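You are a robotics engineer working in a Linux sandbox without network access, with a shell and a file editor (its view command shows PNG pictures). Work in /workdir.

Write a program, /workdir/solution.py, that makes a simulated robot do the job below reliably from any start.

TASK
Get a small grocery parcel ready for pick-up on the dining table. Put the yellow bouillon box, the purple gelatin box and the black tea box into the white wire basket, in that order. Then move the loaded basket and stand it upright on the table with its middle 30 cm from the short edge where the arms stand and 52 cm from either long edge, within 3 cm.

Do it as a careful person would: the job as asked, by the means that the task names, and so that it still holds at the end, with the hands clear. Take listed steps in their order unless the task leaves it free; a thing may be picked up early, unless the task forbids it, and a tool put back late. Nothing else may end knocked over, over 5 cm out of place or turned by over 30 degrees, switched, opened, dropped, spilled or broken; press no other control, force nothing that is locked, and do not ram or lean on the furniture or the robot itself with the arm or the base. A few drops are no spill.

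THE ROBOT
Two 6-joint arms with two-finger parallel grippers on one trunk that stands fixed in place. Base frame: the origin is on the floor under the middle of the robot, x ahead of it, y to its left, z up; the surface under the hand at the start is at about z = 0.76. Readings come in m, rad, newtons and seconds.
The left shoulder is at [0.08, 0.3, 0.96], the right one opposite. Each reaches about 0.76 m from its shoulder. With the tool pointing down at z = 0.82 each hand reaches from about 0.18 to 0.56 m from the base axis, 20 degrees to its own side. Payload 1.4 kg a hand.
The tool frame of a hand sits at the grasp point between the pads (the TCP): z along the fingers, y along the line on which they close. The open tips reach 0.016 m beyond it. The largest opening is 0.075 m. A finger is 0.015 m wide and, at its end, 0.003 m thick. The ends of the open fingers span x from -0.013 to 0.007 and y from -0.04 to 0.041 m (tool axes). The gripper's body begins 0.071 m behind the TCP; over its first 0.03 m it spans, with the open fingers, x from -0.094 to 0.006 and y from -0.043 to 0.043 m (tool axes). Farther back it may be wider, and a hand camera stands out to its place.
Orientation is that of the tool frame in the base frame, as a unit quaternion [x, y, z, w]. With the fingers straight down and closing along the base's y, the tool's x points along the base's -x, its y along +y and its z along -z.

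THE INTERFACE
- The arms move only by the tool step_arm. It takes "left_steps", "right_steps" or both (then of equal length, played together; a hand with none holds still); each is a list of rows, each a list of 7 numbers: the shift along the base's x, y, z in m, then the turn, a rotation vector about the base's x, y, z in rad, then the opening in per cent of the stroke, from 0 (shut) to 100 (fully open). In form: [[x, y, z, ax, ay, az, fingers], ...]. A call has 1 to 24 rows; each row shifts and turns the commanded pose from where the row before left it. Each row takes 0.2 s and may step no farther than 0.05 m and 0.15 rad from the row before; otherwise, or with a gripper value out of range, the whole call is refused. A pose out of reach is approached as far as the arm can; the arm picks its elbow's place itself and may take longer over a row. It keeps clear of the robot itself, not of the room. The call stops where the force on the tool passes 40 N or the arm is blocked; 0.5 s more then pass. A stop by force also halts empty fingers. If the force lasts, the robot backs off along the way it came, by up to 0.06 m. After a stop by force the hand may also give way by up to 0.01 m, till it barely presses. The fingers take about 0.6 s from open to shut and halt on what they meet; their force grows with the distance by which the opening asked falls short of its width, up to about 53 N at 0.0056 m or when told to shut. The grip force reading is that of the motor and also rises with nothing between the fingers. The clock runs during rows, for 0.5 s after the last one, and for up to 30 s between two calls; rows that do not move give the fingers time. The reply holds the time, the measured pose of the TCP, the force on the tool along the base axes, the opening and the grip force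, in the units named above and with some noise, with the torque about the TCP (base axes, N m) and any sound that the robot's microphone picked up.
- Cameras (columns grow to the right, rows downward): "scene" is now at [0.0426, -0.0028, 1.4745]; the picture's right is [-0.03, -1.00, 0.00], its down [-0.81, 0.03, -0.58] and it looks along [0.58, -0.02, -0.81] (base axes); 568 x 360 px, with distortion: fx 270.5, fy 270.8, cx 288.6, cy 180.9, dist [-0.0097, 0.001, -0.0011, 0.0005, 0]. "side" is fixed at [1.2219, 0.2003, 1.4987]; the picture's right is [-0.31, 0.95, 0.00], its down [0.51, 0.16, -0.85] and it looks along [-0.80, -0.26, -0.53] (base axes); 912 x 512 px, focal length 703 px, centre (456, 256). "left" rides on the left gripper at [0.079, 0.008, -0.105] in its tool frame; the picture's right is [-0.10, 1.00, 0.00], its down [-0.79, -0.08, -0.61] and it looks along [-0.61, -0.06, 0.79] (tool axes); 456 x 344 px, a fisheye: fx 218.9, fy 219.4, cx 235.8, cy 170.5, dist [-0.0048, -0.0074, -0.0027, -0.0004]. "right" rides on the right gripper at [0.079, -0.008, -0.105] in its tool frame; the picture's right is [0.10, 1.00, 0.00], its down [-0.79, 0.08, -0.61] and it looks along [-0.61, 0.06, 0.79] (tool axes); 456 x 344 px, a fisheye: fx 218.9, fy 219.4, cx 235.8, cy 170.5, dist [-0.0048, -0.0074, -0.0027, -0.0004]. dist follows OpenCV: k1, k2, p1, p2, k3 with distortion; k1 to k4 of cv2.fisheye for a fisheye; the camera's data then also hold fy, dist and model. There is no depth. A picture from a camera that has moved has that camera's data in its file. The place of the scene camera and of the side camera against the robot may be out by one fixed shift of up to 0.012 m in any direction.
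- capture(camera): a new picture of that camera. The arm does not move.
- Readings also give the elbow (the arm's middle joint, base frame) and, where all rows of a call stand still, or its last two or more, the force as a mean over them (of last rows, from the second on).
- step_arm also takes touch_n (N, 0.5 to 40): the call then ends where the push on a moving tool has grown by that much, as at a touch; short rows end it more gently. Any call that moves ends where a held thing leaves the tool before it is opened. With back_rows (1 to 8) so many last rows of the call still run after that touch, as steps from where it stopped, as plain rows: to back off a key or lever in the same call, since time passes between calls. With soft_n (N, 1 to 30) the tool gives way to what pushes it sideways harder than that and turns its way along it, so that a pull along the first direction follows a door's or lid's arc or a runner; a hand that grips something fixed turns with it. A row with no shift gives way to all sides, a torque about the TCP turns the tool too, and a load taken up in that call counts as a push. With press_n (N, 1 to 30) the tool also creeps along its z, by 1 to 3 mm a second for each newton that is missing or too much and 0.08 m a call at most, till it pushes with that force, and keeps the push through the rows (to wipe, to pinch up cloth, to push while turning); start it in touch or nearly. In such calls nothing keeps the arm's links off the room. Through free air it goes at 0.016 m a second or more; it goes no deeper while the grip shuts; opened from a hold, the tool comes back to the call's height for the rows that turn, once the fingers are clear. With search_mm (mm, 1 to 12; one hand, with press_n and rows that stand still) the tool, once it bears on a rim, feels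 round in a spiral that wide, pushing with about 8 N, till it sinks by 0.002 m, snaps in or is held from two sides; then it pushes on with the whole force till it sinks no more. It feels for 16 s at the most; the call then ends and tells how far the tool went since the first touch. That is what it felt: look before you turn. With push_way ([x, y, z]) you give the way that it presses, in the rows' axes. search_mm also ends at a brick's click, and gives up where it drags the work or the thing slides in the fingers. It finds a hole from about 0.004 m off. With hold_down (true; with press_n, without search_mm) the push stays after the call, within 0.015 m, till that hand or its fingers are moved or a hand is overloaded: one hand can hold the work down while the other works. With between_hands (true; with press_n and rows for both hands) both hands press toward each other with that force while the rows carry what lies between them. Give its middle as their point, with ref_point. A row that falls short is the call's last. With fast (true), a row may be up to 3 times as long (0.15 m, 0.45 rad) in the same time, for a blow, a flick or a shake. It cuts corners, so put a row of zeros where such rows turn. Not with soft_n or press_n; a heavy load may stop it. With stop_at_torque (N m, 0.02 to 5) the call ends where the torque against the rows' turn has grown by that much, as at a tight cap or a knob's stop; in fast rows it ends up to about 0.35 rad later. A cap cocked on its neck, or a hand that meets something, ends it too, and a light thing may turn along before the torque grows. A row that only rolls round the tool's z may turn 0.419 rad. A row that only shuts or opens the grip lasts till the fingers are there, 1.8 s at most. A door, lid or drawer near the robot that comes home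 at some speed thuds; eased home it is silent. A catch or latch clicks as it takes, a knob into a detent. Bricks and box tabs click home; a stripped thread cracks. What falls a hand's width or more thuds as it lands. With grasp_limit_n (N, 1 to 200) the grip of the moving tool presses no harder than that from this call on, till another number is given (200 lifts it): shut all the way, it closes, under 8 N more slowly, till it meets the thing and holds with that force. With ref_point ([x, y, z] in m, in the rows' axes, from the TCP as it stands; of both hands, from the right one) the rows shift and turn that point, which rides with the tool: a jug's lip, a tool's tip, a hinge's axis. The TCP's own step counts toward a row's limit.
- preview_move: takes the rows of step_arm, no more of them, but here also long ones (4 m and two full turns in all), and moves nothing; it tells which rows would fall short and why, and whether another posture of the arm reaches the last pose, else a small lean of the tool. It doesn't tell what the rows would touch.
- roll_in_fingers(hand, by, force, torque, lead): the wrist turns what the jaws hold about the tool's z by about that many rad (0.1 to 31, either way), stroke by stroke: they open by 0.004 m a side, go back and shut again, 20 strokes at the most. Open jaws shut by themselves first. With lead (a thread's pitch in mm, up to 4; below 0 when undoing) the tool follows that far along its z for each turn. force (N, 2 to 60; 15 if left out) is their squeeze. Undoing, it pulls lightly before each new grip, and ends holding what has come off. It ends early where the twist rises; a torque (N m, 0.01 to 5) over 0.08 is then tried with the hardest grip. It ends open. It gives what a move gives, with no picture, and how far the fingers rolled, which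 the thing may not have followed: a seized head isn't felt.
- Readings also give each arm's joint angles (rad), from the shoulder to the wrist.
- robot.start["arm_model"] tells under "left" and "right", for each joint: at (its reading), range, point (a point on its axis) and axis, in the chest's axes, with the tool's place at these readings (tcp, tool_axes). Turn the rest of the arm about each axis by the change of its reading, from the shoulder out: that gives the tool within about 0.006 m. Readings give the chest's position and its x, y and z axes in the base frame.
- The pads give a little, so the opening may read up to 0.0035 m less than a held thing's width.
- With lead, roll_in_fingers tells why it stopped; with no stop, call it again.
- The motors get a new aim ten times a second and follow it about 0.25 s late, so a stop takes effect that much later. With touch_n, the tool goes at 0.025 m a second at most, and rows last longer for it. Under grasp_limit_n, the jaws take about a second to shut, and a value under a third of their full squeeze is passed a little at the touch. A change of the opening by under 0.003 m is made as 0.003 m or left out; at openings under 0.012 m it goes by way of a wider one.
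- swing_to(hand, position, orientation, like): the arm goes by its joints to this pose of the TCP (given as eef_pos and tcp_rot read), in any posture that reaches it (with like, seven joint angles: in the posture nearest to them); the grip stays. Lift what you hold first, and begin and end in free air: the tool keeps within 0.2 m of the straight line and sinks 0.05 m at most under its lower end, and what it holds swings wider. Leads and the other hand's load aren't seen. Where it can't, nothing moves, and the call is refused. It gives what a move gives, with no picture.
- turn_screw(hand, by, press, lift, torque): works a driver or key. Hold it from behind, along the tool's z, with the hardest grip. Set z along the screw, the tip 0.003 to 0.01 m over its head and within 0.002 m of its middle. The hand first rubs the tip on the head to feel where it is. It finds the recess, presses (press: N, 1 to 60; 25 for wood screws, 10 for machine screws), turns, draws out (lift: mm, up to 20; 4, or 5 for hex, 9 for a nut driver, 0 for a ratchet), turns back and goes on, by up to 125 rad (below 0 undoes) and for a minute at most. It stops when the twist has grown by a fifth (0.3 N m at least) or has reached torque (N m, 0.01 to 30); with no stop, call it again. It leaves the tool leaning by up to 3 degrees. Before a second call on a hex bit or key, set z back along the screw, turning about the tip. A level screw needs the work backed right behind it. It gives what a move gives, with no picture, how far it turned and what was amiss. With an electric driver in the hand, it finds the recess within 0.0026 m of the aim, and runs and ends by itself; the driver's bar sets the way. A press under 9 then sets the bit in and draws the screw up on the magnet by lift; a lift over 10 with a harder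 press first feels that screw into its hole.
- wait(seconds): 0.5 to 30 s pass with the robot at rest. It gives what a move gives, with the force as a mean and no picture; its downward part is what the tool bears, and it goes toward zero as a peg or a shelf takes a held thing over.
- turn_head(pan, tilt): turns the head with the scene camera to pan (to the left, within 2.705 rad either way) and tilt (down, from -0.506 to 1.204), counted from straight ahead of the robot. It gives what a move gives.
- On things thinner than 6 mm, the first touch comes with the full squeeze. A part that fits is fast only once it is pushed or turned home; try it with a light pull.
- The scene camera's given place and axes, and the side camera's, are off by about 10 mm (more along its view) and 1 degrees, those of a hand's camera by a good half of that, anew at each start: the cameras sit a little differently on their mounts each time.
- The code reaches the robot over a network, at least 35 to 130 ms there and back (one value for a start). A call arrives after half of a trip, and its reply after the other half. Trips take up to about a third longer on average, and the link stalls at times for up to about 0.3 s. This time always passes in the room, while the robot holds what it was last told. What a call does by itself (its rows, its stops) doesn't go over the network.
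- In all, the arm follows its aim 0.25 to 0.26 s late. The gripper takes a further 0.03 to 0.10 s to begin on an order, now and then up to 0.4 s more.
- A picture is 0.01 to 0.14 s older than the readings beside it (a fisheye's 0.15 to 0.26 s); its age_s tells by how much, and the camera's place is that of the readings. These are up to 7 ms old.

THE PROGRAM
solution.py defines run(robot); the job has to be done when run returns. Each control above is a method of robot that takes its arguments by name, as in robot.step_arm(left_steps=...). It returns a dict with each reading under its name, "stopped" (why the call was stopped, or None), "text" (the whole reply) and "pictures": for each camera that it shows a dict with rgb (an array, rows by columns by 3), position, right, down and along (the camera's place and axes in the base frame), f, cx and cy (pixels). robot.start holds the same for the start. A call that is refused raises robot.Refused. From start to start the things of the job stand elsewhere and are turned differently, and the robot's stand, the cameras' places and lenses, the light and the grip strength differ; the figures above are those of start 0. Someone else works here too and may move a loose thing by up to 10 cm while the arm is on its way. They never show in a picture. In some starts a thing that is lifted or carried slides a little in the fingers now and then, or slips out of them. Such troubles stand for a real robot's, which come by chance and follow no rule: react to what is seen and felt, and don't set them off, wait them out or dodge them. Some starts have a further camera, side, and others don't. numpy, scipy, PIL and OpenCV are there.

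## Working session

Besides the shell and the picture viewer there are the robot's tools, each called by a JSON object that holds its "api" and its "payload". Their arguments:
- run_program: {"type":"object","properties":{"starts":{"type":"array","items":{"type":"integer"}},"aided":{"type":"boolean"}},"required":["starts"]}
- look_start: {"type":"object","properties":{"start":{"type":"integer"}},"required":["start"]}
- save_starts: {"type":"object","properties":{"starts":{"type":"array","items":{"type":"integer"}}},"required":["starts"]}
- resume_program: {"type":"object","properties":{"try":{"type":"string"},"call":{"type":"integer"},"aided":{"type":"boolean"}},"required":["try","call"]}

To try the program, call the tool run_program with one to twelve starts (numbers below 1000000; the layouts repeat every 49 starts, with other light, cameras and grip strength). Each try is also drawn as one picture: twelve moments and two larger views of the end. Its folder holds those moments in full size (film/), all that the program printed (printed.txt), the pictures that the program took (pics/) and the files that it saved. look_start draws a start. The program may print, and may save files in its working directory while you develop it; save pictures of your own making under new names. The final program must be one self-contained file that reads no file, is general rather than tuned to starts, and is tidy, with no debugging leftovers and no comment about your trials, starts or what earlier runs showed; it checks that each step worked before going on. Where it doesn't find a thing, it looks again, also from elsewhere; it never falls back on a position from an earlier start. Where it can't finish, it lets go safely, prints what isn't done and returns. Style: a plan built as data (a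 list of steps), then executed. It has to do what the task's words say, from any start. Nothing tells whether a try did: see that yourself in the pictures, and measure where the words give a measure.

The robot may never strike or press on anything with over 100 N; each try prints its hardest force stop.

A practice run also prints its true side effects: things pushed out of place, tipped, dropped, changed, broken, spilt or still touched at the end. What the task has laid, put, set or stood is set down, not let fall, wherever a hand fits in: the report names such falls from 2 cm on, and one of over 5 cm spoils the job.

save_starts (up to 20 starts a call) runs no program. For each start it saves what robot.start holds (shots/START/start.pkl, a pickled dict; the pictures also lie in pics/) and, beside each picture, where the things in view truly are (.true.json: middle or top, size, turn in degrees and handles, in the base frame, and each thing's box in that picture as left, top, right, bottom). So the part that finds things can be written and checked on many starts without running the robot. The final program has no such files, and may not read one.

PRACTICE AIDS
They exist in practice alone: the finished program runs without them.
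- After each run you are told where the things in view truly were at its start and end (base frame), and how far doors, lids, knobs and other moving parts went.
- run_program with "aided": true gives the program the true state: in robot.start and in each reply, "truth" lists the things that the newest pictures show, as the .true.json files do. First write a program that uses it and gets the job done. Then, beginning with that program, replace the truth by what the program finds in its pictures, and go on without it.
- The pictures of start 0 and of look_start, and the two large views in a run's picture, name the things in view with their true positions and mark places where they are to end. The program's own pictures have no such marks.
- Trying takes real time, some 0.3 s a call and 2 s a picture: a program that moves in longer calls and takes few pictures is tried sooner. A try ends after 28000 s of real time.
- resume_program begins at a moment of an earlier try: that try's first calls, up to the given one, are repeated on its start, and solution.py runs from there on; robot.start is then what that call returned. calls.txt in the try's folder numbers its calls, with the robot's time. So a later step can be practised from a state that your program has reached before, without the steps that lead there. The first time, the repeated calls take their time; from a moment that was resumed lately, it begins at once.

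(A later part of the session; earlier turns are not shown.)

```bash
cd /workdir && cat src/h_job.py
```

```text
# ---------------------------------------------------------------------------- the job

BOX_GRIP, HANDLE_GRIP = 16, 30
RAISED_Z, TOUCH_DOWN, FIRM_DEPTH = 0.965, 0.008, 0.01
# Points on the table at which to look for what has not been found.
LOOKOUTS = lattice([0.45, 0.65], [0.0, -0.3, 0.3], [TABLE_Z])


def nearer_hand(point):
    return min(SIDE, key=lambda hand: norm(point - ARM_BASE[hand]))


@dataclass
class Load:
    """A box in a hand (tool frame), and the spot that it is bound for (basket frame)."""
    hand: str
    name: str
    box: Box
    watch: GripWatch
    spot: np.ndarray

    @property
    def depth(self):
        """How far below its top the box is held."""
        return self.box.size[2] / 2 - inv(self.box.pose)[2, 3]


class Job:
    """The actions that the plan's steps name. Each returns True once it has seen that its goal holds."""

    def __init__(self, robot):
        self.rig = Rig(robot)
        self.world = World(self.rig)
        self.arms = list(self.rig.arms.values())
        self.views, self.detours, self.shifts, self.regrips, self.load = [], [], 0, 0, None

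    # Getting about

    def route(self, hand, joints, load=None):
        """Waypoints to a posture. A hand that is too close to something to find any first backs out."""
        rig, arm, space = self.rig, self.rig.arms[hand], self.world.space()
        if not within_limits(joints, 0.01):
            raise Trouble(f"a pose is out of the {hand} arm's reach")
        gap = rig.opening[hand] if load is None else rig.gap(hand)
        for _ in range(4):
            route = arm.route(space, rig.aim[hand], joints, gap, load)
            if route is not None:
                return route
            if arm.clearance(space, rig.aim[hand], gap, load) < ROOMY:
                rig.glide({hand: arm.way_out(space, rig.aim[hand], gap, load)})
        raise Trouble(f"there is no free way for the {hand} arm")

    def go(self, hand, joints):
        self.rig.travel(hand, self.route(hand, joints))

    def approach(self, hand, tool, all_is_well, load=None):
        """Take a hand to a true pose, checking shortly before it and there; False if a check fails."""
        arm = self.rig.arms[hand]
        route = self.route(hand, arm.joints(tool), load)
        way = np.vstack([np.linspace(start, end, 20) for start, end in zip([self.rig.aim[hand], *route], route)])
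        far = np.flatnonzero(norm(arm.tool(way)[:, :3, 3] - tool[:3, 3]) > 0.11)
        if len(far):
            leg = far[-1] // 20
            self.rig.travel(hand, [*route[:leg], way[far[-1]]])
            route = route[leg:]
            if not all_is_well(False):
                return False
        self.rig.travel(hand, route, 0.02)
        self.rig.trim([hand])
        return all_is_well(True)

    def park(self, hands=SIDE):
        for hand in hands:
            if norm(self.rig.aim[hand] - PARKED) > 0.01:
                self.go(hand, PARKED)
            if hand in self.rig.halted:
                self.rig.regain_command(hand)
                self.rig.travel(hand, [PARKED])

    def look_at(self, point):
        """Look at a point with the nearer hand's camera, from a new place above everything on the table."""
        hand = nearer_hand(point)
        arm = self.rig.arms[hand]
        self.park(set(SIDE) - {hand})
        options = viewpoints(arm, self.world.space(), point)
        if not len(options):
            raise Trouble("a place cannot be looked at from close by")
        stale = norm((arm.tool(options.joints) - self.rig.tool(hand))[:, :3, 3]) < 0.12
        options = options.costing(0.7 * norm(options.joints - HOME_JOINTS) + 3 * stale + RNG.random(len(options)))
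        self.go(hand, options.ranked().joints[0])
        return self.world.look(hand)

    # Learning the scene

    def clear_view(self):
        rig = self.rig
        rig.glide({hand: shifted(rig.tool(hand), max(RAISED_Z - rig.tool(hand)[2, 3], 0) * UP) for hand in SIDE}, 0.03)
        for hand in SIDE:
            rig.travel(hand, [PARKED], 0.04)
        return max(map(rig.miss, SIDE)) < 0.03

    def find_basket(self):
        rig = self.rig
        if rig.calibration.relocate(rig.picture("scene")):
            return True
        rig.calibration.move_basket(flat_pose(*HANDY_PLACE, 0), 0.2, 1.0)
        return any(rig.calibration.relocate(self.look_at(point)[0]) for point in LOOKOUTS)

    def calibrate(self, hand):
        """Look at the basket from postures that differ widely; it must not have moved meanwhile."""
        rig, calibration = self.rig, self.rig.calibration
        self.park()
        self.world.look("scene")
        before, views, seen = calibration.snapshot(), [], 0
        joints = viewpoints(rig.arms[hand], self.world.space(), self.world.basket[:3, 3] + 0.08 * UP).joints
        tools = rig.arms[hand].tool(joints)
        joints, chosen = joints[(tools[:, 2, 3] > 1.0) & (np.abs(tools[:, 1, 3]) < 0.45)], [PARKED]
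        for _ in range(7):
            chosen.append(joints[norm(joints[:, None] - np.array(chosen)).min(1).argmax()])
        for _ in chosen[1:]:
            rig.travel(hand, [chosen.pop(1 + norm(chosen[1:] - rig.aim[hand]).argmin())], 0.04)
            views.append(rig.picture(hand))
            seen += calibration.track(views[-1])
        rig.travel(hand, [PARKED], 0.04)
        if seen < 4 or not calibration.track(rig.picture("scene")):
            calibration.restore(before)
            raise Trouble("the basket was not seen in the same place throughout")
        calibration.learn_fingers(views)
        self.views += views
        return True

    def find_table(self):
        for view in self.views:
            view.pose = self.rig.calibration.camera(view)
        table = find_table([self.world.look("scene")[0], *self.views], self.world.basket)
        if table is None:
            self.views += [self.look_at(point)[0] for point in LOOKOUTS[1:3]]
            return False
        self.world.table = table
        return True

    def locate(self, name):
        """See a box from close by where it is believed to be, or else search for it and see it there."""
        world, lookouts = self.world, list(LOOKOUTS)
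        for look in range(len(LOOKOUTS) + 6):
            if name not in world.boxes and not lookouts:
                break
            view = self.look_at(world.boxes[name].middle if name in world.boxes else lookouts.pop(0))[0]
            if world.confirm(view, name):
                return
            if look % 2:
                world.forget(name)
            world.search(view, name)
        raise Trouble(f"the {name} is nowhere to be seen")

    def survey(self):
        """With the arms out of the way, bring the places of the basket and the boxes up to date."""
        world = self.world
        self.park()
        view, basket_seen = world.look("scene")
        if not basket_seen and not self.look_at(world.basket[:3, 3] + 0.08 * UP)[1]:
            raise Trouble("the basket is not to be seen")
        seen = {name for name in CARTONS if world.confirm(view, name)}
        for name in CARTONS:
            if name not in seen:
                world.search(view, name)
                self.locate(name)

    # Packing

    def pack(self, name):
        """Do the most useful thing toward having a box in the basket."""
        world = self.world
        if self.load:
            return self.set_down(self.new_way())
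        self.survey()
        if name in world.packed:
            return True
        self.locate(name)
        waiting = [name, *(other for other in world.loose if other != name)]
        box = world.boxes[name]
        ways = plan_transfers(self.arms, world.space(*waiting), [world.boxes[each] for each in waiting],
                              DETOUR_COST + 5 * self.detours.count(name))
        if not len(ways) or ways.cost[0] > 4 + 2 * len(waiting) + 3 * self.shifts:
            space = world.space(*world.packed)
            carry = plan_carry(self.arms, space, handier_places(space, box))
            if carry:
                self.shifts += 1
                return self.carry(*carry)
        if len(ways):
            self.detours += [name] * int(ways.detour[0])
            return self.transfer(name, ways[0])
        options = [drags(arm, world.space(name), box) for arm in self.arms]
        number = np.argmin([each.cost.min(initial=np.inf) for each in options])
        if not len(options[number]):
            raise Trouble("it can be neither taken nor drawn nearer")
        return self.drag(self.arms[number].hand, name, options[number][0])

    def reach_for(self, hand, name, tool):
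        """Bring a hand to a pose planned over a box. The box's small shift and turn since then."""
        world = self.world
        box, basket = world.boxes[name], world.basket

        def unmoved(there):
            world.look("scene")
            view = world.look(hand)[0]
            if (there or world.in_sight(view, name)) and not world.confirm(view, name, CLOSELY):
                return False
            return box.offset(world.boxes[name].pose) < 0.015 and stride(basket, world.basket) < 0.012

        self.park(set(SIDE) - {hand})
        if not self.approach(hand, tool, unmoved):
            raise Trouble("things are not seen where they were")
        return world.boxes[name].pose @ inv(box.pose)

    def grip(self, hand, name, way):
        """Bring the fingers down on both sides of a box and close them."""
        rig = self.rig
        rig.fingers([hand], way.gap)
        pick = self.reach_for(hand, name, shifted(way.pick, way.rise * UP)) @ way.pick
        rig.glide({hand: shifted(pick, way.rise * UP)})
        rig.trim([hand])
        rig.glide({hand: pick})
        rig.trim([hand])
        if way.sidle:
            hold = self.world.boxes[name].pose @ way.hold
            push = way.sidle * SNUG_PUSH * hold[:3, 1]
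            rig.glide({hand: shifted(pick, push)}, 0.003)
            rig.glide({hand: shifted(hold, 0.8 * push)}, 0.004)
            rig.trim([hand])
        if rig.miss(hand) > 0.011:
            rig.glide({hand: shifted(rig.aimed_tool(hand), way.rise * UP)})
            raise Trouble("the fingers did not get down beside it")
        rig.fingers([hand], 0.0, grasp_limit_n=BOX_GRIP)
        if abs(rig.gap(hand) - way.width) > 0.006:
            raise Trouble("the fingers did not close on it")

    def transfer(self, name, way):
        """Pick a box up and set it down at its spot; or, if it slides far as it is lifted, back where it was."""
        rig, world, hand = self.rig, self.world, self.arms[way.arm].hand
        spot = inv(world.basket) @ way.spot
        self.grip(hand, name, way)
        box = replace(world.boxes[name], pose=inv(way.hold))
        world.forget(name)
        world.handled.add(name)
        self.load = Load(hand, name, box, GripWatch(world.look(hand)[0], rig.tool(hand), box), spot)
        rig.glide({hand: shifted(rig.aimed_tool(hand), way.rise * UP)})
        if self.sits_still():
            return self.set_down(way)
        if self.load.depth < FIRM_DEPTH and self.regrips < 3:
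            self.regrips += 1
            self.let_go()
        return False

    def sits_still(self):
        """Whether the held box is still where it was in the fingers."""
        load = self.load
        if not self.holds_box():
            raise Trouble("it has slipped out of the fingers")
        found = load.watch.follow(self.world.look(load.hand)[0], load.box)
        slid = load.box.offset(found) > 0.008
        if slid:
            load.box = replace(load.box, pose=found)
        return not slid

    def holds_box(self):
        return self.load is not None and self.rig.gap(self.load.hand) > self.load.box.size[1] - 0.008

    def new_way(self):
        """A way to set the held box down as near as may be to its spot."""
        load, world = self.load, self.world
        ways = new_puts(self.rig.arms[load.hand], world.space(), load.box, world.basket @ load.spot)
        if not len(ways):
            raise Trouble("there is no place to set it down")
        return ways[0]

    def set_down(self, way):
        """Set the held box down, unless it slides or the basket moves on the way."""
        rig, world, load = self.rig, self.world, self.load
        basket, hand = world.basket, load.hand

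        def as_planned(_):
            world.look("scene")
            return self.sits_still() and stride(basket, world.basket) < 0.007

        if not self.approach(hand, shifted(way.put, way.rise * UP), as_planned, load.box):
            return False
        rig.glide({hand: shifted(way.put, TOUCH_DOWN * UP)})
        rig.lower([hand], 0.05)
        rig.fingers([hand], release_gap(way.width))
        self.load = None
        world.rest(load.name, load.box.stance, way.spot)
        rig.glide({hand: shifted(way.put, way.rise * UP)})
        world.confirm(world.look(hand)[0], load.name, CLOSELY)
        return False

    def drag(self, hand, name, way):
        """Draw a box along the table stroke by stroke, for as long as the fingertips are seen to be behind it."""
        rig, world = self.rig, self.world
        rig.fingers([hand], 0.0, grasp_limit_n=BOX_GRIP)
        above, start, *_, end, _ = self.reach_for(hand, name, way.tools[0]) @ way.tools
        rig.glide({hand: above})
        rig.trim([hand])
        rig.glide({hand: start}, 0.006)
        for tool in between(start, end, int(stride(start, end) / 0.02) + 2)[1:]:
            box, before = world.boxes[name], rig.tool(hand)
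            rig.glide({hand: tool}, 0.005)
            world.rest(name, box.stance, shifted(box.pose, 0.7 * (rig.tool(hand) - before)[:3, 3]))
            seen, box = world.confirm(world.look(hand)[0], name), world.boxes[name]
            x, y, _ = np.abs(coordinates(box.pose, place(rig.tool(hand), FINGERTIP[None])))
            if not seen or outside(x - box.size[0] / 2, y - box.size[1] / 2) < -0.006:
                break
        rig.glide({hand: shifted(rig.aimed_tool(hand), (above - start)[:3, 3])})
        rig.fingers([hand], MAX_GAP / 2)

    # Moving the basket

    def deliver(self):
        world = self.world
        if not all(self.pack(name) for name in CARTONS if name not in world.packed):
            return False
        self.survey()
        if world.loose:
            return False
        if norm((world.basket - world.table)[:2, 3]) < 0.014:
            return True
        space = world.space(*world.packed)
        carry = plan_carry(self.arms, space, pick_up_places(space))
        if not carry:
            raise Trouble("its handles are out of reach")
        return self.carry(*carry)

    def carry(self, target, grips):
        """Carry the basket by both handles, low over the table, and stand it down."""
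        rig, world = self.rig, self.world
        start, back = world.basket, pose((0, 0, -HANDLE_STANDOFF))

        def holding(basket):
            return {hand: basket @ grips[hand].hold for hand in SIDE}

        def unmoved(_):
            seen = [world.look(camera)[1] for camera in ("scene", hand)]
            return any(seen) and stride(start, world.basket) < 0.012

        self.park()
        rig.fingers(SIDE, HANDLE_GAP)
        for hand, tool in holding(start).items():
            if not self.approach(hand, tool @ back, unmoved):
                raise Trouble("the basket is not seen where it was")
        start = world.basket
        rig.glide({hand: tool @ back for hand, tool in holding(start).items()})
        rig.glide(holding(start))
        rig.trim(SIDE)
        rig.fingers(SIDE, 0.0, grasp_limit_n=HANDLE_GRIP)
        if not all(0.003 < rig.gap(hand) < 0.016 for hand in SIDE):
            raise Trouble("the fingers did not close on the handles")
        path = basket_path(start, target, int(stride(start, target) / 0.01) + 2)
        rig.glide(holding(path[0]), 0.005)
        rig.trim(SIDE, 0.004)
        rig.trace(holding(path))
        rig.trim(SIDE, 0.004)
        rig.glide(holding(shifted(target, TOUCH_DOWN / 2 * UP)), 0.004)
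        rig.lower(SIDE, 0.05)
        rig.fingers(SIDE, HANDLE_GAP)
        rig.calibration.move_basket(target, 0.008, 0.02)
        rig.glide({hand: tool @ back for hand, tool in holding(target).items()})
        world.look("scene")

    # Ending

    def withdraw(self):
        self.park()
        return max(map(self.rig.miss, SIDE)) < 0.03

    def let_go(self):
        """Stand down what the hands still hold, open them and draw them back from it."""
        rig, load, self.load = self.rig, self.load, None
        if load:
            self.world.rest(load.name, load.box.stance, rig.tool(load.hand) @ load.box.pose)
        shut = [hand for hand in SIDE if rig.opening[hand] == 0]
        holding = [hand for hand in shut if rig.gap(hand) > 0.003]
        if holding:
            with contextlib.suppress(Trouble):
                rig.lower(holding, 0.3)
        for hand in shut:
            rig.fingers([hand], max(release_gap(rig.gap(hand)), HANDLE_GAP))
        for hand in shut:
            rig.glide({hand: rig.tool(hand) @ pose((0, 0, -0.035))})
        return True

    def recover(self):
        """After a trouble, let go of all but a box that is still well held, and see where the basket is."""
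        with contextlib.suppress(Trouble):
            if not self.holds_box():
                self.let_go()
        self.world.look("scene")


@dataclass
class Step:
    """A goal, and the action of the job that is repeated until the goal is seen to hold."""
    goal: str
    action: Callable
    arguments: tuple = ()
    attempts: int = 3


HANDS_CLEAR = Step("the hands clear", Job.withdraw)
PLAN = [
    Step("the arms out of the way", Job.clear_view),
    Step("the basket found", Job.find_basket),
    *(Step(f"the {hand} arm calibrated", Job.calibrate, (hand,)) for hand in SIDE),
    Step("the table's edges found", Job.find_table),
    *(Step(f"the {name} in the basket", Job.pack, (name,), 20) for name in CARTONS),
    Step("the loaded basket at the pick-up place", Job.deliver, (), 10),
    HANDS_CLEAR,
]
GIVING_UP = [Step("nothing held", Job.let_go), HANDS_CLEAR]


def perform(job, step):
    """Work at a step until its goal holds; False if the attempts run out first."""
    troubles = Trouble, job.rig.robot.Refused, ArithmeticError, LookupError, ValueError
    for _ in range(step.attempts):
        try:
            if step.action(job, *step.arguments):
                return True
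        except troubles as trouble:
            print(f"{step.goal}: {trouble}")
            with contextlib.suppress(*troubles):
                job.recover()
    return False


def run(robot):
    job, steps = Job(robot), list(PLAN)
    while steps and perform(job, steps[0]):
        steps.pop(0)
    if not steps:
        print("Done: the three boxes are in the basket, and it stands at the pick-up place.")
        return
    for step in GIVING_UP:
        perform(job, step)
    print("Not done:", "; ".join(step.goal for step in steps[:-1] or steps))
```

```bash
cd /workdir && cat src/c_boxes.py
```

```text
# ---------------------------------------------------------------------------- the boxes in a picture


def yellowness(rgb):
    return (rgb[..., :2].min(-1) - rgb[..., 2]) / (rgb.max(-1) + 15) / 0.5


def purpleness(rgb):
    return (rgb[..., ::2].min(-1) - rgb[..., 1]) / (rgb.max(-1) + 15) / 0.2


def blackness(rgb):
    light = np.log(rgb[..., 0] + 10)
    return 0.45 + blur(light, 25) - light - 2 * np.maximum(np.maximum(yellowness(rgb), purpleness(rgb)) - 0.5, 0)


class Carton:
    """A kind of box: its size, how its colour is told and the white print on its faces.

    A patch of print is (axis of its face, half width, lower edge, upper edge, whiteness).
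    """

    def __init__(self, size, tint, leniency, patches):
        self.size, self.tint, self.leniency = np.array(size), tint, leniency
        cells, edges = [], []
        for face in range(3):
            u, v = np.delete(np.eye(3), face, 0)
            wide, high = u @ self.size / 2, v @ self.size / 2
            own = [patch[1:] for patch in patches if patch[0] == face]
            cells += self.face_cells(face, u, v, wide, high, own)
            for printed, (half, low, top, _) in [(0, (wide, -high, high, 0)), *((1, patch) for patch in own)]:
                for middle, out, way, length in ((low * v, -v, u, 2 * half), (top * v, v, u, 2 * half), *(
                        (s * half * u + (low + top) / 2 * v, s * u, v, top - low) for s in (1, -1))):
                    if not printed or middle @ out < np.abs(out) @ self.size / 2 - 0.001:
                        count = round(length / 0.005)
                        edges += [(face, printed, *(middle + way * length * ((i + 0.5) / count - 0.5)), *way, *out)
                                  for i in range(count)]
        cells, edges = np.array(cells), np.array(edges)
        self.cell_faces, self.cells = np.eye(3)[cells[:, 0].astype(int)], cells[:, 3:]
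        self.cell_areas, self.cell_whites = cells[:, 1], cells[:, 2]
        self.edge_faces, self.printed = np.eye(3)[edges[:, 0].astype(int)], edges[:, 1] > 0
        self.edges, self.ways, self.outs = edges[:, 2:5], edges[:, 5:8], edges[:, 8:]

    @staticmethod
    def face_cells(face, u, v, wide, high, patches):
        """A face cut into cells: (face, area, whiteness, place on the face) for each."""
        columns, rows = max(round(wide / 0.008), 4), max(round(high / 0.004), 4)
        fine = lattice(*((np.arange(5 * n) + 0.5) / (2.5 * n) - 1 for n in (columns, rows))) * [wide, high]
        white = sum((whiteness * ((np.abs(fine[:, 0]) < half) & (fine[:, 1] > low) & (fine[:, 1] < top))
                     for half, low, top, whiteness in patches), np.zeros(len(fine)))
        cells = np.c_[white, fine].reshape(columns, 5, rows, 5, 3).mean((1, 3)).reshape(-1, 3)
        return [(face, 4 * wide * high / len(cells), white, *(a * u + b * v)) for white, a, b in cells]


CARTONS = {
    "bouillon box": Carton((0.085, 0.0235, 0.072), yellowness, 1.25, [
        (0, 0.01, -0.036, 0.03, 0.9), (1, 0.016, -0.015, -0.001, 0.7)]),
    "gelatin box": Carton((0.085, 0.03, 0.075), purpleness, 0.9, [
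        (0, 0.012, -0.0075, 0.03, 0.85), (0, 0.012, -0.0305, -0.0165, 0.6), (2, 0.034, -0.006, 0.006, 0.45),
        (1, 0.035, 0.0085, 0.021, 0.45), (1, 0.0125, -0.021, 0.004, 0.6), (1, 0.0425, -0.0375, -0.025, 0.8)]),
    "tea box": Carton((0.12, 0.065, 0.075), blackness, 1.3, [
        (0, 0.026, -0.0075, 0.03, 0.85), (0, 0.026, -0.0305, -0.0165, 0.6), (2, 0.049, -0.006, 0.006, 0.45),
        (1, 0.05, 0.0085, 0.021, 0.45), (1, 0.0125, -0.021, 0.004, 0.7), (1, 0.06, -0.0375, -0.025, 0.8)])}


SIGHT_SIGMA = np.r_[[0.003] * 3, [0.01] * 3]
# The faces count alike, unless the top fits worse than the sides: it may be mirroring a lamp.
FACE_WEIGHTS = np.array([(1, 1, 1), (1, 1, 0.25)])


class BoxFinder:
    """Finds one kind of box in one picture, first by its colour and print and then by its edges."""

    def __init__(self, view, carton):
        self.view, self.carton = view, carton
        rgb = blur(view.rgb, 0.7)
        self.layers = np.dstack([np.log(rgb.min(2) + 12), np.clip(carton.tint(rgb), 0, 1), np.log(rgb.max(2) + 12)])

    def eye(self, frames):
        """The camera's place in the axes of boxes with these poses (camera axes)."""
        return -(frames[..., None, :3, 3] @ frames[..., :3, :3])

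    def likeness(self, frames, layers):
        """How well the picture agrees with boxes at these poses, and the share of each that is in sight."""
        carton, eye = self.carton, self.eye(frames)
        faces, white = carton.cell_faces.astype(np.float32), carton.cell_whites.astype(np.float32)
        points = place(frames, carton.cells + faces * np.sign(eye) * carton.size / 2).astype(np.float32)
        pixels, seen = self.view.visible(points)
        slant = np.maximum(np.abs(eye[:, 0]) - carton.size / 2, 0) @ faces.T
        whole = (carton.cell_areas * slant * self.view.focal[0] ** 2 / norm(points) ** 3).astype(np.float32)
        area = whole * seen
        light, tint = np.moveaxis(sample(layers, pixels), -1, 0)[:2]
        total = area @ faces + 1e-3

        def mean(values):
            return (area * values) @ faces / total

        match = (mean(light * white) - mean(light) * mean(white)) / np.sqrt(
            (mean(light ** 2) - mean(light) ** 2 + 0.006) * (mean(white ** 2) - mean(white) ** 2 + 0.002))
        agreement = match * np.abs(match) + mean((1 - white) * (tint - 0.45))
        likeness = [(agreement * total) @ weights / (total @ weights) for weights in FACE_WEIGHTS]
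        return np.maximum(*likeness), area.sum(1) / (whole.sum(1) + 1)

    def match(self, view, frame, reach):
        """For each point on the box's outline and print, the nearest step of the right kind across it."""
        carton, eye = self.carton, self.eye(frame)[0]
        points = carton.edges + carton.edge_faces * np.sign(eye) * carton.size / 2
        scan = Scan(view, frame, points, carton.ways, reach)
        outward = ((view.pixels(place(frame, points + 1e-3 * carton.outs))[0] - scan.pixels) * scan.across).sum(1)
        crease = carton.outs @ eye > np.abs(carton.outs) @ carton.size / 2
        facing = carton.edge_faces @ (np.abs(eye) - carton.size / 2) / norm(eye - points)
        scan.seen &= np.where(carton.printed, facing > 0.25, (facing > 0) & ~crease)
        inward = -np.sign(outward)[:, None]
        white, tint, light = np.moveaxis(scan.profile(self.layers, inward) - scan.profile(self.layers, -inward), -1, 0)
        step = np.where(carton.printed[:, None], white, np.maximum(tint, 0) + 0.5 * np.abs(light))
        return scan.settle(step, step > 0.1, step)

    def candidates(self, frames, sigma, count):
        """A few distinct poses near any of these (camera axes), at which the box looks most like the picture."""
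        for fineness in (1, 0.6, 0.35):
            layers = self.blurred(frames, 0.005 * fineness)
            likeness, shown = np.hstack([self.likeness(part, layers)
                                         for part in np.array_split(frames, len(frames) // 2000 + 1)])
            scores, best = likeness * np.sqrt(shown), []
            while len(best) < 6 * count * fineness and np.isfinite(scores.max()):
                best.append(frames[scores.argmax()])
                scores[norm(frames[:, :3, 3] - best[-1][:3, 3]) < 0.008] = -np.inf
            frames = scattered(np.array(best), fineness * np.minimum(sigma, [0.006] * 3 + [0.14] * 3), 120)
        return best[:count]

    def blurred(self, frames, length):
        return blur(self.layers, length * self.view.focal[0] / np.median(norm(frames[:, :3, 3])) + 0.2)

    def fit(self, guess, sigma, start):
        scale = max(0.0012 * self.view.focal[0] / norm(start[:3, 3]), 0.7)
        fit = fit_lines(self.view, self.match, guess, np.diag(sigma + SIGHT_SIGMA) ** 2, scale, start)
        likeness, shown = np.ravel(self.likeness(fit.pose[None], self.blurred(start[None], 0.002)))
        return replace(fit, likeness=likeness * self.carton.leniency, shown=shown)

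    def shows(self, expected):
        """The share of a box at this pose (base frame) that would be in sight."""
        return self.likeness((inv(self.view.pose) @ expected)[None], self.layers)[1][0]

    def track(self, expected, sigma):
        """The box about a pose (base frame) that is uncertain by sigma in the box's own axes."""
        guess = inv(self.view.pose) @ expected
        plain = self.fit(guess, sigma, guess)
        starts = self.candidates(scattered(guess, 1.5 * sigma, 500), sigma, 2)
        other = max((self.fit(guess, sigma, start) for start in starts), key=merit)
        better = merit(other) > 1.25 * merit(plain) and other.matched > 0.9 * plain.matched
        return other if better else plain

    def search(self, guesses, sigma):
        """The box near any of many poses (base frame)."""
        frames = inv(self.view.pose) @ guesses
        frames = frames[self.view.visible(frames[:, :3, 3])[1]]
        starts = self.candidates(frames, sigma, 6) if len(frames) else []
        return max((self.fit(start, sigma, start) for start in starts), key=merit, default=UNSEEN)


def merit(sighting):
    """How sure it is that a sighting is of the box."""
    return sighting.likeness * sighting.share * min(sighting.shown / 0.5, sighting.matched / 30, 1)


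class GripWatch:
    """Follows a box that may slide between the fingers, by how its print looked when they had closed on it."""
    SCALES = 0.003, 0.002, 0.0012, 0.001
    SLIDES = lattice(np.arange(-0.036, 0.037, 0.004), [0], np.arange(-0.012, 0.045, 0.004),
                     [0], np.arange(-0.35, 0.36, 0.07), [0])

    def __init__(self, view, tool, box):
        self.tool = inv(view.pose) @ tool
        eye, points, areas = inv(self.tool @ box.pose)[:3, 3], [], []
        for face in (0, 2):
            lines = [np.arange(0.002 - half, half - 0.001, 0.003) for half in box.size / 2]
            lines[face] = [np.copysign(box.size[face] / 2, eye[face])]
            points.append(lattice(*lines))
            areas.append(max(abs(eye[face]) - box.size[face] / 2, 0) / norm(eye - points[-1]) ** 3)
        self.points = np.vstack(points)
        pixels, seen = view.visible(place(self.tool @ box.pose, self.points))
        self.areas = np.concatenate(areas) * seen
        self.magnification = view.focal[0] / np.median(norm(eye - self.points))
        self.looks = [sample(self.pattern(view, scale), pixels) for scale in self.SCALES]

    def pattern(self, view, scale):
        light, sigma = np.log(view.gray + 12), scale * self.magnification
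        return np.tanh(5 * (blur(light, sigma) - blur(light, 3 * sigma)))

    def follow(self, view, box):
        """The box's pose in the tool's frame in a later view; as it was, unless another fits clearly better."""
        frames = pose(self.SLIDES[:, :3], self.SLIDES[:, 3:]) @ box.pose
        for scale, looks in zip(self.SCALES, self.looks):
            pixels, seen = view.visible(place(self.tool @ frames, self.points).astype(np.float32))
            now, areas = sample(self.pattern(view, scale), pixels), self.areas * seen
            fits = (areas * now) @ looks / np.sqrt((areas * now ** 2).sum(1) * (self.areas @ looks ** 2) + 1e-9)
            slides = norm(replace(box, pose=frames).corners() - box.corners()).mean(-1)
            best = frames[np.argsort(6 * slides - fits)[:20]]
            near = scattered(np.vstack([best, [box.pose] * 4]), 0.6 * scale * np.array([1, 0, 1, 0, 20, 0]), 50)
            frames = np.vstack([[box.pose], best, near])
        return best[0]
```

```bash
cd /workdir && cat spy.py && cat e6.py && cat src/f_rig.py && sed -n 1,140p src/e_plans.py
```

```text
import pickle, traceback, time as _t
TRUE=dict(zip(CARTONS,['bouillon box','box of gelatin','box of black tea']))
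class Spy:
    def __init__(s,robot): s.r=robot; s.start=robot.start; s.log=[('start',None,robot.start)]; s.T={t['name']:t for t in robot.start.get('truth',[])}; s.Refused=robot.Refused; s.states={}; s.job=None; s.notes=open('notes.txt','w')
    def __getattr__(s,name):
        def f(**k):
            r=getattr(s.r,name)(**k); s.log.append((name,k,r))
            if name=='capture':
                for t in r.get('truth',[]): s.T[t['name']]=t
                if s.job: s.states[len(s.log)-1]=s.job.rig.calibration.state.copy()
            for l in r['text'].split('\n'):
                if 'heard' in l or 'reach' in l: say('  !',l[:100])
            return r
        return f
SPY=[None]
def log_(*a): print(len(SPY[0].log)-1,*a,file=SPY[0].notes,flush=True)
def say(*a): log_(*a); print(len(SPY[0].log)-1,*a)
def xy(T): return f'({T[0,3]:.3f},{T[1,3]:.3f},{T[2,3]:.3f},{np.degrees(yaw_of(T)):.0f})'
def tr(n): t=SPY[0].T.get(TRUE.get(n,n)); return '' if not t else f"true({t['centre'][0]},{t['centre'][1]},{t['centre'][2]},{t['yaw']:.0f}) t{t.get('tilt',0)}"
def wrapm(cls,name,after=None,before=None):
    old=getattr(cls,name)
    def f(s,*a,**k):
        if before: before(s,*a)
        r=old(s,*a,**k)
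        if after: after(s,r,*a)
        return r
    setattr(cls,name,f)
LAST=[None]
wrapm(BoxFinder,'track',lambda s,r,*a:LAST.__setitem__(0,r))
wrapm(BoxFinder,'search',lambda s,r,*a:log_('    search',s.view.camera,f'q{merit(r):.2f}',xy(s.view.pose@r.pose)))
wrapm(World,'sight',lambda s,r,v,n,b,sg:log_('  sight',v.camera,n[:3],'',f'q{merit(LAST[0]):.2f} l{LAST[0].likeness:.2f} s{LAST[0].share:.2f} v{LAST[0].shown:.2f}','exp',xy(b.pose),'got',xy(v.pose@LAST[0].pose),'' if r is None else f'd{1000*b.offset(r):.0f}',tr(n),'FAIL'*(r is None)))
wrapm(World,'search',lambda s,r,v,n:log_('  SEARCH',v.camera,n[:3],xy(s.boxes[n].pose) if n in s.boxes else 'none',np.round(s.boxes[n].size,3) if n in s.boxes else '',tr(n)))
wrapm(World,'look',lambda s,r,c:log_(' look',c,r[1],xy(s.basket),tr('freezer basket')))
wrapm(Calibration,'relocate',lambda s,r,v:log_(' relocate',r,xy(s.basket())))
wrapm(Job,'transfer',None,lambda s,n,w:log_('TRANSFER',n[:3],s.arms[w.arm].hand,f"c{w.cost:.1f}{' detour' if w.detour else ''} tilt {np.degrees(np.arccos(-w.put[2,2])):.0f} rise {1000*w.rise:.0f} askew",np.degrees(twist(inv(w.hold)@w.approach)[3:]).round(),xy(w.spot)))
wrapm(Job,'set_down',lambda s,r,w:s.load or log_('PUT',xy(w.spot)))
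wrapm(Job,'sits_still',lambda s,r:r or log_('SLID'))
wrapm(Job,'drag',None,lambda s,h,n,w:log_('DRAG',n[:3],h,f'c{w.cost:.1f}',xy(w.boxes[0]),xy(w.boxes[-1]),'tip',(1000*place(inv(w.edge)@w.hook,FINGERTIP[None])[0]).round(),f'tilt {np.degrees(np.arccos(-w.tools[0][2,2])):.0f} roll {s.rig.arms[h].joints(w.hook)[5]:.2f}'))
wrapm(Job,'carry',None,lambda s,t,g:log_('CARRY',xy(s.world.basket),xy(t),[round(float(x.cost),1) for x in g.values()]))
wrapm(Job,'recover',None,lambda s:log_('TROUBLE',_sys.exc_info()[1]))
wrapm(Rig,'fingers',lambda s,r,h,o:log_('   fingers',[(x[0],s.gap(x),round(1000*float(s.miss(x)),1)) for x in h]))
wrapm(Rig,'lower',lambda s,r,h,m:log_('   lowered',[round(1000*float((s.tool(x)-s.aimed_tool(x))[2,3]),1) for x in h]),lambda s,h,m:log_('   lower',[round(1000*float((s.tool(x)-s.aimed_tool(x))[2,3]),1) for x in h]))
wrapm(Job,'__init__',lambda s,r,robot:setattr(robot,'job',s))
def _fl(s,r,p):
    for h in p:
        if len(p[h])==1 or s.miss(h)>.006: log_('      at',h[0],len(p[h]),'miss',(1000*(s.tool(h)-s.aimed_tool(h))[:3,3]).round(1),'dq',np.degrees(s.aim[h]-s.joints(h)).round(2),'sag',np.degrees(s.sag[h]).round(2),'lead',np.degrees(s.lead[h]).round(2),'q3',round(s.aim[h][2],2),s.reading[f'{h}_wrist_force'])
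wrapm(Rig,'follow',_fl)
np.set_printoptions(suppress=True,linewidth=200)
wrapm(GripWatch,'follow',lambda s,r,v,b:log_('  held',SPY[0].job.load.name[:3],f'off{1000*b.offset(r):.0f} depth {1000*(b.size[2]/2-inv(r)[2,3]):.0f}',xy(SPY[0].job.rig.tool(v.camera)@r),tr(SPY[0].job.load.name)))
wrapm(Arm,'way_out',lambda s,r,sp,j,*a:log_('WAYOUT',s.hand,(r-s.tool(j))[:3,3].round(3)))
wrapm(Job,'let_go',None,lambda s:log_('LETGO'))
_new_puts=new_puts
def new_puts(*a):
    r=_new_puts(*a); log_('NEWPUT',r.cost[:1],xy(a[3]),xy(r.spot[0]) if len(r) else ''); return r
_plain=run
def run(robot):
    spy=SPY[0]=Spy(robot)
    try: _plain(spy)
    except BaseException: traceback.print_exc(); log_('CRASH',traceback.format_exc()); raise
    finally:
        w=spy.job.world; say('table',xy(w.table),'basket',xy(w.basket),'packed',[n[:3] for n in w.packed],f'cpu {_t.process_time():.0f}')
        pickle.dump((spy.log,spy.job.rig.calibration.state),open('log.pkl','wb')); pickle.dump(spy.states,open('states.pkl','wb'))

def run(robot):
    spy=SPY[0]=Spy(robot); job=Job(spy); g=job.rig; w=job.world; h='right'; a=g.arms[h]; n='tea box'
    def tb(n):
        t=spy.T[TRUE[n]]; return Box(flat_pose(*t['centre'][:2],np.radians(t['yaw']),t['centre'][2]),np.array(t['size']),np.eye(4))
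    for step in (PLAN[0],PLAN[1],PLAN[3]): perform(job,step)
    w.table=flat_pose(.62,-.02,0); g.picture('scene')
    for tilt,roll,gap in ((60,0,0),(52,0,0),(55,-.5,0),(55,-1.,0),(52,-1.57,.075),(45,-1.57,.04),(50,-1.57,0)):
      try:
        for m in CARTONS: w.note(m,tb(m))
        b=tb(n); out=(b.middle-ARM_BASE[h])*[1,1,0]; out/=norm(out); way=-out
        R=tool_pose(b.middle+.0375*UP+.004*out,np.arctan2(out[1],out[0]),np.radians(tilt),roll)
        tips=lattice([-.009,.006],[-gap/2-.003,-gap/2,gap/2,gap/2+.003],[.016])
        if gap: tips=tips[(tips@R[:3,:3].T)[:,2]>0.016*R[2,2]]
        tip=tips[(tips@R[:3,:3].T)[:,2].argmin()]*[1,1 if gap or roll else 0,1]
        T=R@pose(-tip); print('--',tilt,roll,gap,'r',norm(b.middle[:2]-ARM_BASE[h][:2]).round(3),tr(n))
        if not within_limits(a.joints(np.array([shifted(T,.04*UP),shifted(T,-.015*UP)])),.02).all(): print('unreachable'); continue
        if gap==.04:
            T=shifted(T,0*UP)
        c,r=gripper_spheres(gap); room=(b.distance(place(T,c))-r)
        if room.min()<-.006: print('fouls',room.min()); continue
        g.fingers([h],gap,grasp_limit_n=16)
        job.approach(h,shifted(T,.04*UP),lambda _:True)
        g.glide({h:shifted(T,.003*UP)}); g.trim([h]); o=g.tool(h)[:3,3]; o0=b.middle
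        def rep(tag):
            g.picture(h); t=spy.T[TRUE[n]]
            print('  ',tag,'tool',((g.tool(h)[:3,3]-o)*1000).round(),'box',((np.array(t['centre'])-o0)*1000).round(),t['yaw'],'t',t['tilt'],g.reading[h+'_wrist_force'],flush=True)
            return t['tilt']>10
        rep('over')
        for k,(s,d) in enumerate(((.01,.015),(.025,.015),(.04,.015),(.02,.015),(-.005,.015))):
            g.glide({h:shifted(T,way*s-d*UP)},.005)
            if rep(s): break
            if k==2 and (tb(n).middle-o0)@way<.012: break
        g.glide({h:shifted(T,.04*UP+way*.01)}); rep('up')
        if spy.T[TRUE[n]]['tilt']>10: break
      except Trouble as e: print('TROUBLE',e)
# ---------------------------------------------------------------------------- moving

PARKED = np.array([-0.5, -0.35, 1.85, 1.3, np.pi / 2, 0.0])
FRICTION = np.radians([0.17, 0.42, 0.42, 0.33, 0.33, 0.28])
MAX_SAG = np.radians(1.3)
MAX_ROWS, GENTLE = 24, 0.008


class Trouble(Exception):
    """Something did not go as planned."""


def longest_step(hand, postures):
    """The longest step between these postures, in m; a joint's turn counts as a path 0.25 m off its axis."""
    tools = forward(hand, postures)[0]
    return max(*map(stride, tools, tools[1:]), 0.25 * np.abs(np.diff(postures, axis=0)).max())


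def eased(postures, span):
    """The postures after the first as a running mean, so that the arm starts and stops without swaying."""
    padded = np.pad(postures, ((span - 1, span), (0, 0)), "edge")[1:]
    return np.lib.stride_tricks.sliding_window_view(padded, span, 0).mean(-1)


class Rig:
    """The robot with its latest readings. It commands a little beyond its aim, for friction and sag."""

    def __init__(self, robot):
        self.robot, self.reading = robot, robot.start
        self.calibration = Calibration()
        self.arms = {hand: Arm(hand, self.calibration) for hand in SIDE}
        self.opening, self.halted = dict.fromkeys(SIDE, MAX_GAP), set()
        self.command, self.aim, self.sent, self.lead, self.sag = {}, {}, {}, {}, {}
        self.start_afresh(SIDE)

    def start_afresh(self, hands):
        """Take note that the commanded poses are the measured ones."""
        for hand in hands:
            turn = Rotation.from_quat(self.reading[f"{hand}_tcp_rot"]).as_rotvec()
            self.command[hand] = pose(self.reading[f"{hand}_eef_pos"], turn)
            self.aim[hand] = self.sent[hand] = self.joints(hand)
            self.lead[hand] = self.sag[hand] = np.zeros(6)

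    def regain_command(self, hand):
        """A stop leaves the commanded pose only roughly known; an absolute move in free air makes it exact."""
        self.halted.discard(hand)
        self.start_afresh([hand])
        self.reading = self.robot.swing_to(hand=hand, position=list(self.reading[f"{hand}_eef_pos"]),
                                           orientation=list(self.reading[f"{hand}_tcp_rot"]))

    def joints(self, hand):
        return np.delete(self.reading[f"{hand}_joint angles"], 2)

    def tool(self, hand):
        return self.arms[hand].tool(self.joints(hand))

    def aimed_tool(self, hand):
        return self.arms[hand].tool(self.aim[hand])

    def gap(self, hand):
        return self.reading[f"{hand}_finger_gap"]

    def miss(self, hand):
        """How far the hand is from where it is meant to be."""
        return norm((self.tool(hand) - self.aimed_tool(hand))[:3, 3])

    def row(self, hand, joints):
        self.lead[hand] = np.clip(self.lead[hand] + 1.5 * (joints - self.sent[hand]), -FRICTION, FRICTION)
        before, self.sent[hand] = self.command[hand], joints
        self.command[hand] = forward(hand, joints + self.lead[hand])[0]
        return [*difference(before, self.command[hand]).tolist(), float(100 * self.opening[hand] / MAX_GAP)]

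    def follow(self, paths, **options):
        """Take the hands through postures, one a row, and raise Trouble if the robot stops short."""
        tracks = {hand: np.vstack([self.sent[hand], path + self.sag[hand]]) for hand, path in paths.items()}
        span = min(int(max(longest_step(*item) for item in tracks.items()) / GENTLE) + 1, 8)
        count = len(next(iter(paths.values())))
        for part in np.array_split(np.arange(count), (count - 1) // (MAX_ROWS - span) + 1):
            rows = {f"{hand}_steps": [self.row(hand, joints) for joints in eased(track[part[0]:part[-1] + 2], span)]
                    for hand, track in tracks.items()}
            self.reading = self.robot.step_arm(**rows, **options)
            if self.reading["stopped"]:
                self.halted.update(paths)
                self.start_afresh(paths)
                raise Trouble(self.reading["stopped"])
        self.aim.update({hand: path[-1] for hand, path in paths.items()})

    def travel(self, hand, waypoints, pace=0.03):
        """Go straight in joint space to one waypoint after another, at no more than this many m a row."""
        self.sag[hand] = np.zeros(6)
        for end in waypoints:
            count = 10 * longest_step(hand, np.linspace(self.aim[hand], end, 11)) / pace
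            self.follow({hand: np.linspace(self.aim[hand], end, int(count) + 2)[1:]})

    def trace(self, tools):
        """Take the hands through true tool poses, one a row."""
        paths = {hand: self.arms[hand].joints(poses) for hand, poses in tools.items()}
        if not all(within_limits(path, 0.0).all() for path in paths.values()):
            raise Trouble("the way is out of reach")
        self.follow(paths)

    def glide(self, tools, pace=0.01):
        """Take each hand straight to its true pose."""
        starts = {hand: self.aimed_tool(hand) for hand in tools}
        count = int(max(stride(starts[hand], tools[hand]) for hand in tools) / pace) + 2
        self.trace({hand: between(starts[hand], tools[hand], count)[1:] for hand in tools})

    def trim(self, hands, tolerance=0.0015):
        """Make up for what is left of sag and friction."""
        for gain in (0.75, 0.6, 0.4):
            if max(map(self.miss, hands)) < tolerance:
                return
            for hand in hands:
                sag = self.sag[hand] + gain * (self.aim[hand] - self.joints(hand))
                self.sag[hand] = np.clip(sag, -MAX_SAG, MAX_SAG)
            self.follow({hand: self.aim[hand][None] for hand in hands})

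    def fingers(self, hands, opening, **options):
        self.opening.update(dict.fromkeys(hands, opening))
        self.follow({hand: self.aim[hand][None] for hand in hands}, **options)

    def lower(self, hands, most):
        """Go on down in small steps until what the hands hold bears, so that they no longer follow."""
        def lags():
            return np.array([(self.tool(hand) - self.aimed_tool(hand))[2, 3] for hand in hands])

        free = lags()
        for _ in range(int(most / 0.007)):
            self.glide({hand: shifted(self.aimed_tool(hand), -0.007 * UP) for hand in hands}, 0.004)
            if (lags() - free).min() > 0.005:
                return
        raise Trouble("nothing bears what is being set down")

    def picture(self, camera):
        """A new view, blocked where the arms are in it."""
        picture = self.robot.capture(camera=camera)["pictures"][camera]
        view = View(camera, picture, self.joints(camera) if camera in SIDE else None)
        view.pose = self.calibration.camera(view)
        return view.behind([body for hand, arm in self.arms.items()
                            for body in arm.bodies(self.joints(hand), self.gap(hand))[:3 if hand == camera else None]])

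# ---------------------------------------------------------------------------- planning

STANDOFF = 0.045
FINGER_PLAY = 0.0045
SNUG_LEAN, SNUG_PUSH = 0.28, 0.013
# An elbow bent this much leaves reach to spare for a box that is a little farther off than it seemed.
PICKING_ELBOW = 0.78
DETOUR_COST = 3.5
HANDY_PLACE = np.array([0.45, 0.0])
HOOK_PRESS = 0.016
# The tip of the shut fingers, and the ways in which their four edges run back from it (tool frame).
FINGERTIP = np.array([0.003, 0.0, 0.016])
FINGER_RUNS = lattice([0.0, -0.9], [-0.2, 0.2], [-1.0])
HANDLE_GAP, HANDLE_STANDOFF, CARRY_HEIGHT = 0.04, 0.045, 0.022
CAMERA_AT, CAMERA_WAY = np.array([0.079, 0.0, -0.105]), np.array([-0.35, 0.0, 0.937])


class Options:
    """Arrays with one row for each option, among them its cost, which are sifted together."""

    def __init__(self, **columns):
        self.__dict__.update(columns)

    def __len__(self):
        return np.size(self.cost)

    def __add__(self, other):
        return Options(**{name: np.concatenate([column, getattr(other, name)]) for name, column in vars(self).items()})

    def __getitem__(self, rows):
        return Options(**{name: column[rows] for name, column in vars(self).items()})

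    def costing(self, extra, **columns):
        """The same options with a further cost and further columns."""
        return Options(**{**vars(self), **columns, "cost": self.cost + extra})

    def ranked(self):
        """The feasible options, the cheapest first."""
        return self[np.argsort(self.cost)[:np.isfinite(self.cost).sum()]]

    def sifted(self, extra_cost, enough):
        """Ranked after adding a cost that is slow to reckon, for only as many options as needed."""
        options, done = self.ranked()[:8000], 0
        while done < len(options) and np.isfinite(options.cost[:done]).sum() < enough:
            options.cost[done:done + 800] += extra_cost(options[done:done + 800])
            done += 800
        return options[:done].ranked()

    def varied(self, keys):
        """Of ranked options, the first for each row of keys."""
        return self[np.sort(np.unique(np.round(keys), axis=0, return_index=True)[1])]

    def drawn(self, count):
        """Random options, the cheap ones more often."""
        chance = np.cumsum(1 / (2 + self.cost - self.cost.min(initial=np.inf)) ** 2)
        return self[np.searchsorted(chance, RNG.random(count) * chance.max(initial=0))]


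def barred(condition):
    return np.where(condition, np.inf, 0.0)


def tightness(room):
    """The cost of passing with this much room."""
    return 3 * (np.maximum(ROOMY - room, 0) / (ROOMY - SAFE)) ** 2 + barred(~(room > SAFE))


def reach_cost(arm, tools, elbow=STRAIGHTEST_ELBOW):
    """The cost of a series of tool poses (first axis): infinite out of reach, high near its limits."""
    joints = arm.joints(tools)
    return barred((joints[..., 2] < elbow).any(0)) + sum(
        np.where(within_limits(joints, margin).all(0), 0.0, penalty)
        for margin, penalty in ((0.04, np.inf), (0.06, 0.5), (0.09, 0.3)))


def room_cost(space, tools, gap):
    """The cost of how little room the gripper has at a series of tool poses (first axis)."""
    centres, radii = gripper_spheres(gap)
    return tightness((space.distance(place(tools, centres)) - radii).min((0, 2)))


def descent(tools, rises):
    """The straight way down to tool poses."""
    return np.stack([shifted(tools, rises[:, None] * UP), tools])


def release_gap(width):
    return np.minimum(width + 0.016, MAX_GAP)


def viewpoints(arm, space, target):
    """Raised postures from which the hand's camera sees a point, the near and well-aimed first."""
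    joints = RNG.uniform([-0.9, -0.6, 0.6, 0.0, 0.6, -1.7], [1.3, 1.1, 2.4, 1.45, 2.5, 1.7], (60000, 6))
    tools = arm.tool(joints)
    sight = target - place(tools, CAMERA_AT[None])[:, 0]
    aim = (sight * (tools[:, :3, :3] @ CAMERA_WAY)).sum(1) / norm(sight)
    astray = (tools[:, 0, 3] < 0.25) | (tools[:, 1, 3] * SIDE[arm.hand] < -0.07) | (tools[:, 2, 3] < 0.96)
    options = Options(joints=joints, cost=10 * norm(sight) + 10 * (1 - aim) + barred(astray | (aim < 0.92)))
    return options.sifted(lambda part: barred(~arm.is_raised(part.joints, MAX_GAP) | (
        arm.clearance(space, part.joints, MAX_GAP) < 1.5 * ROOMY)), 1000)


def holds(size, count, square=False):
    """Ways to hold a resting box from above across its width (y), as tool poses in its frame.

    A thin box may also be approached askew; the closing fingers then turn it square. A box that
    all but fills the jaws is approached leaning, with one finger down beside it and the other above it.
    """
    length, width, height = size
    count *= width < MAX_GAP - 0.002
    tilt = np.radians(RNG.uniform(-30, 64, count))
    along = RNG.uniform(-1, 0.6, count) * max(length / 2 - 0.02, 0)
    depth = np.minimum(RNG.uniform(0.014, 0.036, count), height - 0.016 - SAFE - 0.002)
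    play = RNG.uniform(0.016, 0.03, count)
    askew = RNG.uniform(-1, 1, (count, 3)) * np.radians([24, 0, 35]) * (RNG.random((count, 3)) < 0.4)
    askew *= width < 0.04 and not square
    sidle = RNG.choice([-1.0, 1.0], count) * (width > MAX_GAP - 2 * FINGER_PLAY)
    low_tip = pose(np.outer(sidle, [0, -MAX_GAP / 2, 0]) - 0.015 * UP)
    lean = low_tip @ pose(np.outer(sidle, [0, -SNUG_PUSH / 2, 0]), np.outer(sidle, [SNUG_LEAN, 0, 0])) @ inv(low_tip)
    at = flat_pose(0, 0, np.pi * RNG.integers(0, 2, count), 0) @ flat_pose(along, 0, 0, height / 2 - depth)
    down = tool_pose((0, 0, 0), 0.0, tilt)
    cost = (along / 0.025) ** 2 + 80 * (0.024 - depth) + 0.5 * tilt ** 2 + 4 * norm(askew) + 40 * (0.03 - play)
    return Options(hold=at @ down, approach=at @ lean @ pose(turn=askew) @ down, sidle=sidle, cost=cost,
                   width=np.full(count, width), gap=np.minimum(width + play + 0.05 * norm(askew), MAX_GAP),
                   rise=np.maximum(depth + 0.021, 0.035))


def picks(arm, space, box, options):
    """Those of the holds that the arm can take on a box, or each on a box of its own."""
    pick = box.pose @ options.approach
    tools = np.concatenate([descent(pick, options.rise), [box.pose @ options.hold]])
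    options = options.costing(reach_cost(arm, tools, PICKING_ELBOW), pick=pick).ranked()
    centres, radii = gripper_spheres(options.gap)
    play = (Block(np.eye(4), box.size).distance(place(options.approach, centres)) - radii).min(-1)
    return options.costing(room_cost(space, descent(options.pick, options.rise), options.gap)
                           + barred(play < FINGER_PLAY)).ranked()


def puts(arm, space, options, spots, count=30000):
    """Pairs of one of the holds and one of the spots at which the arm can set the box down."""
```

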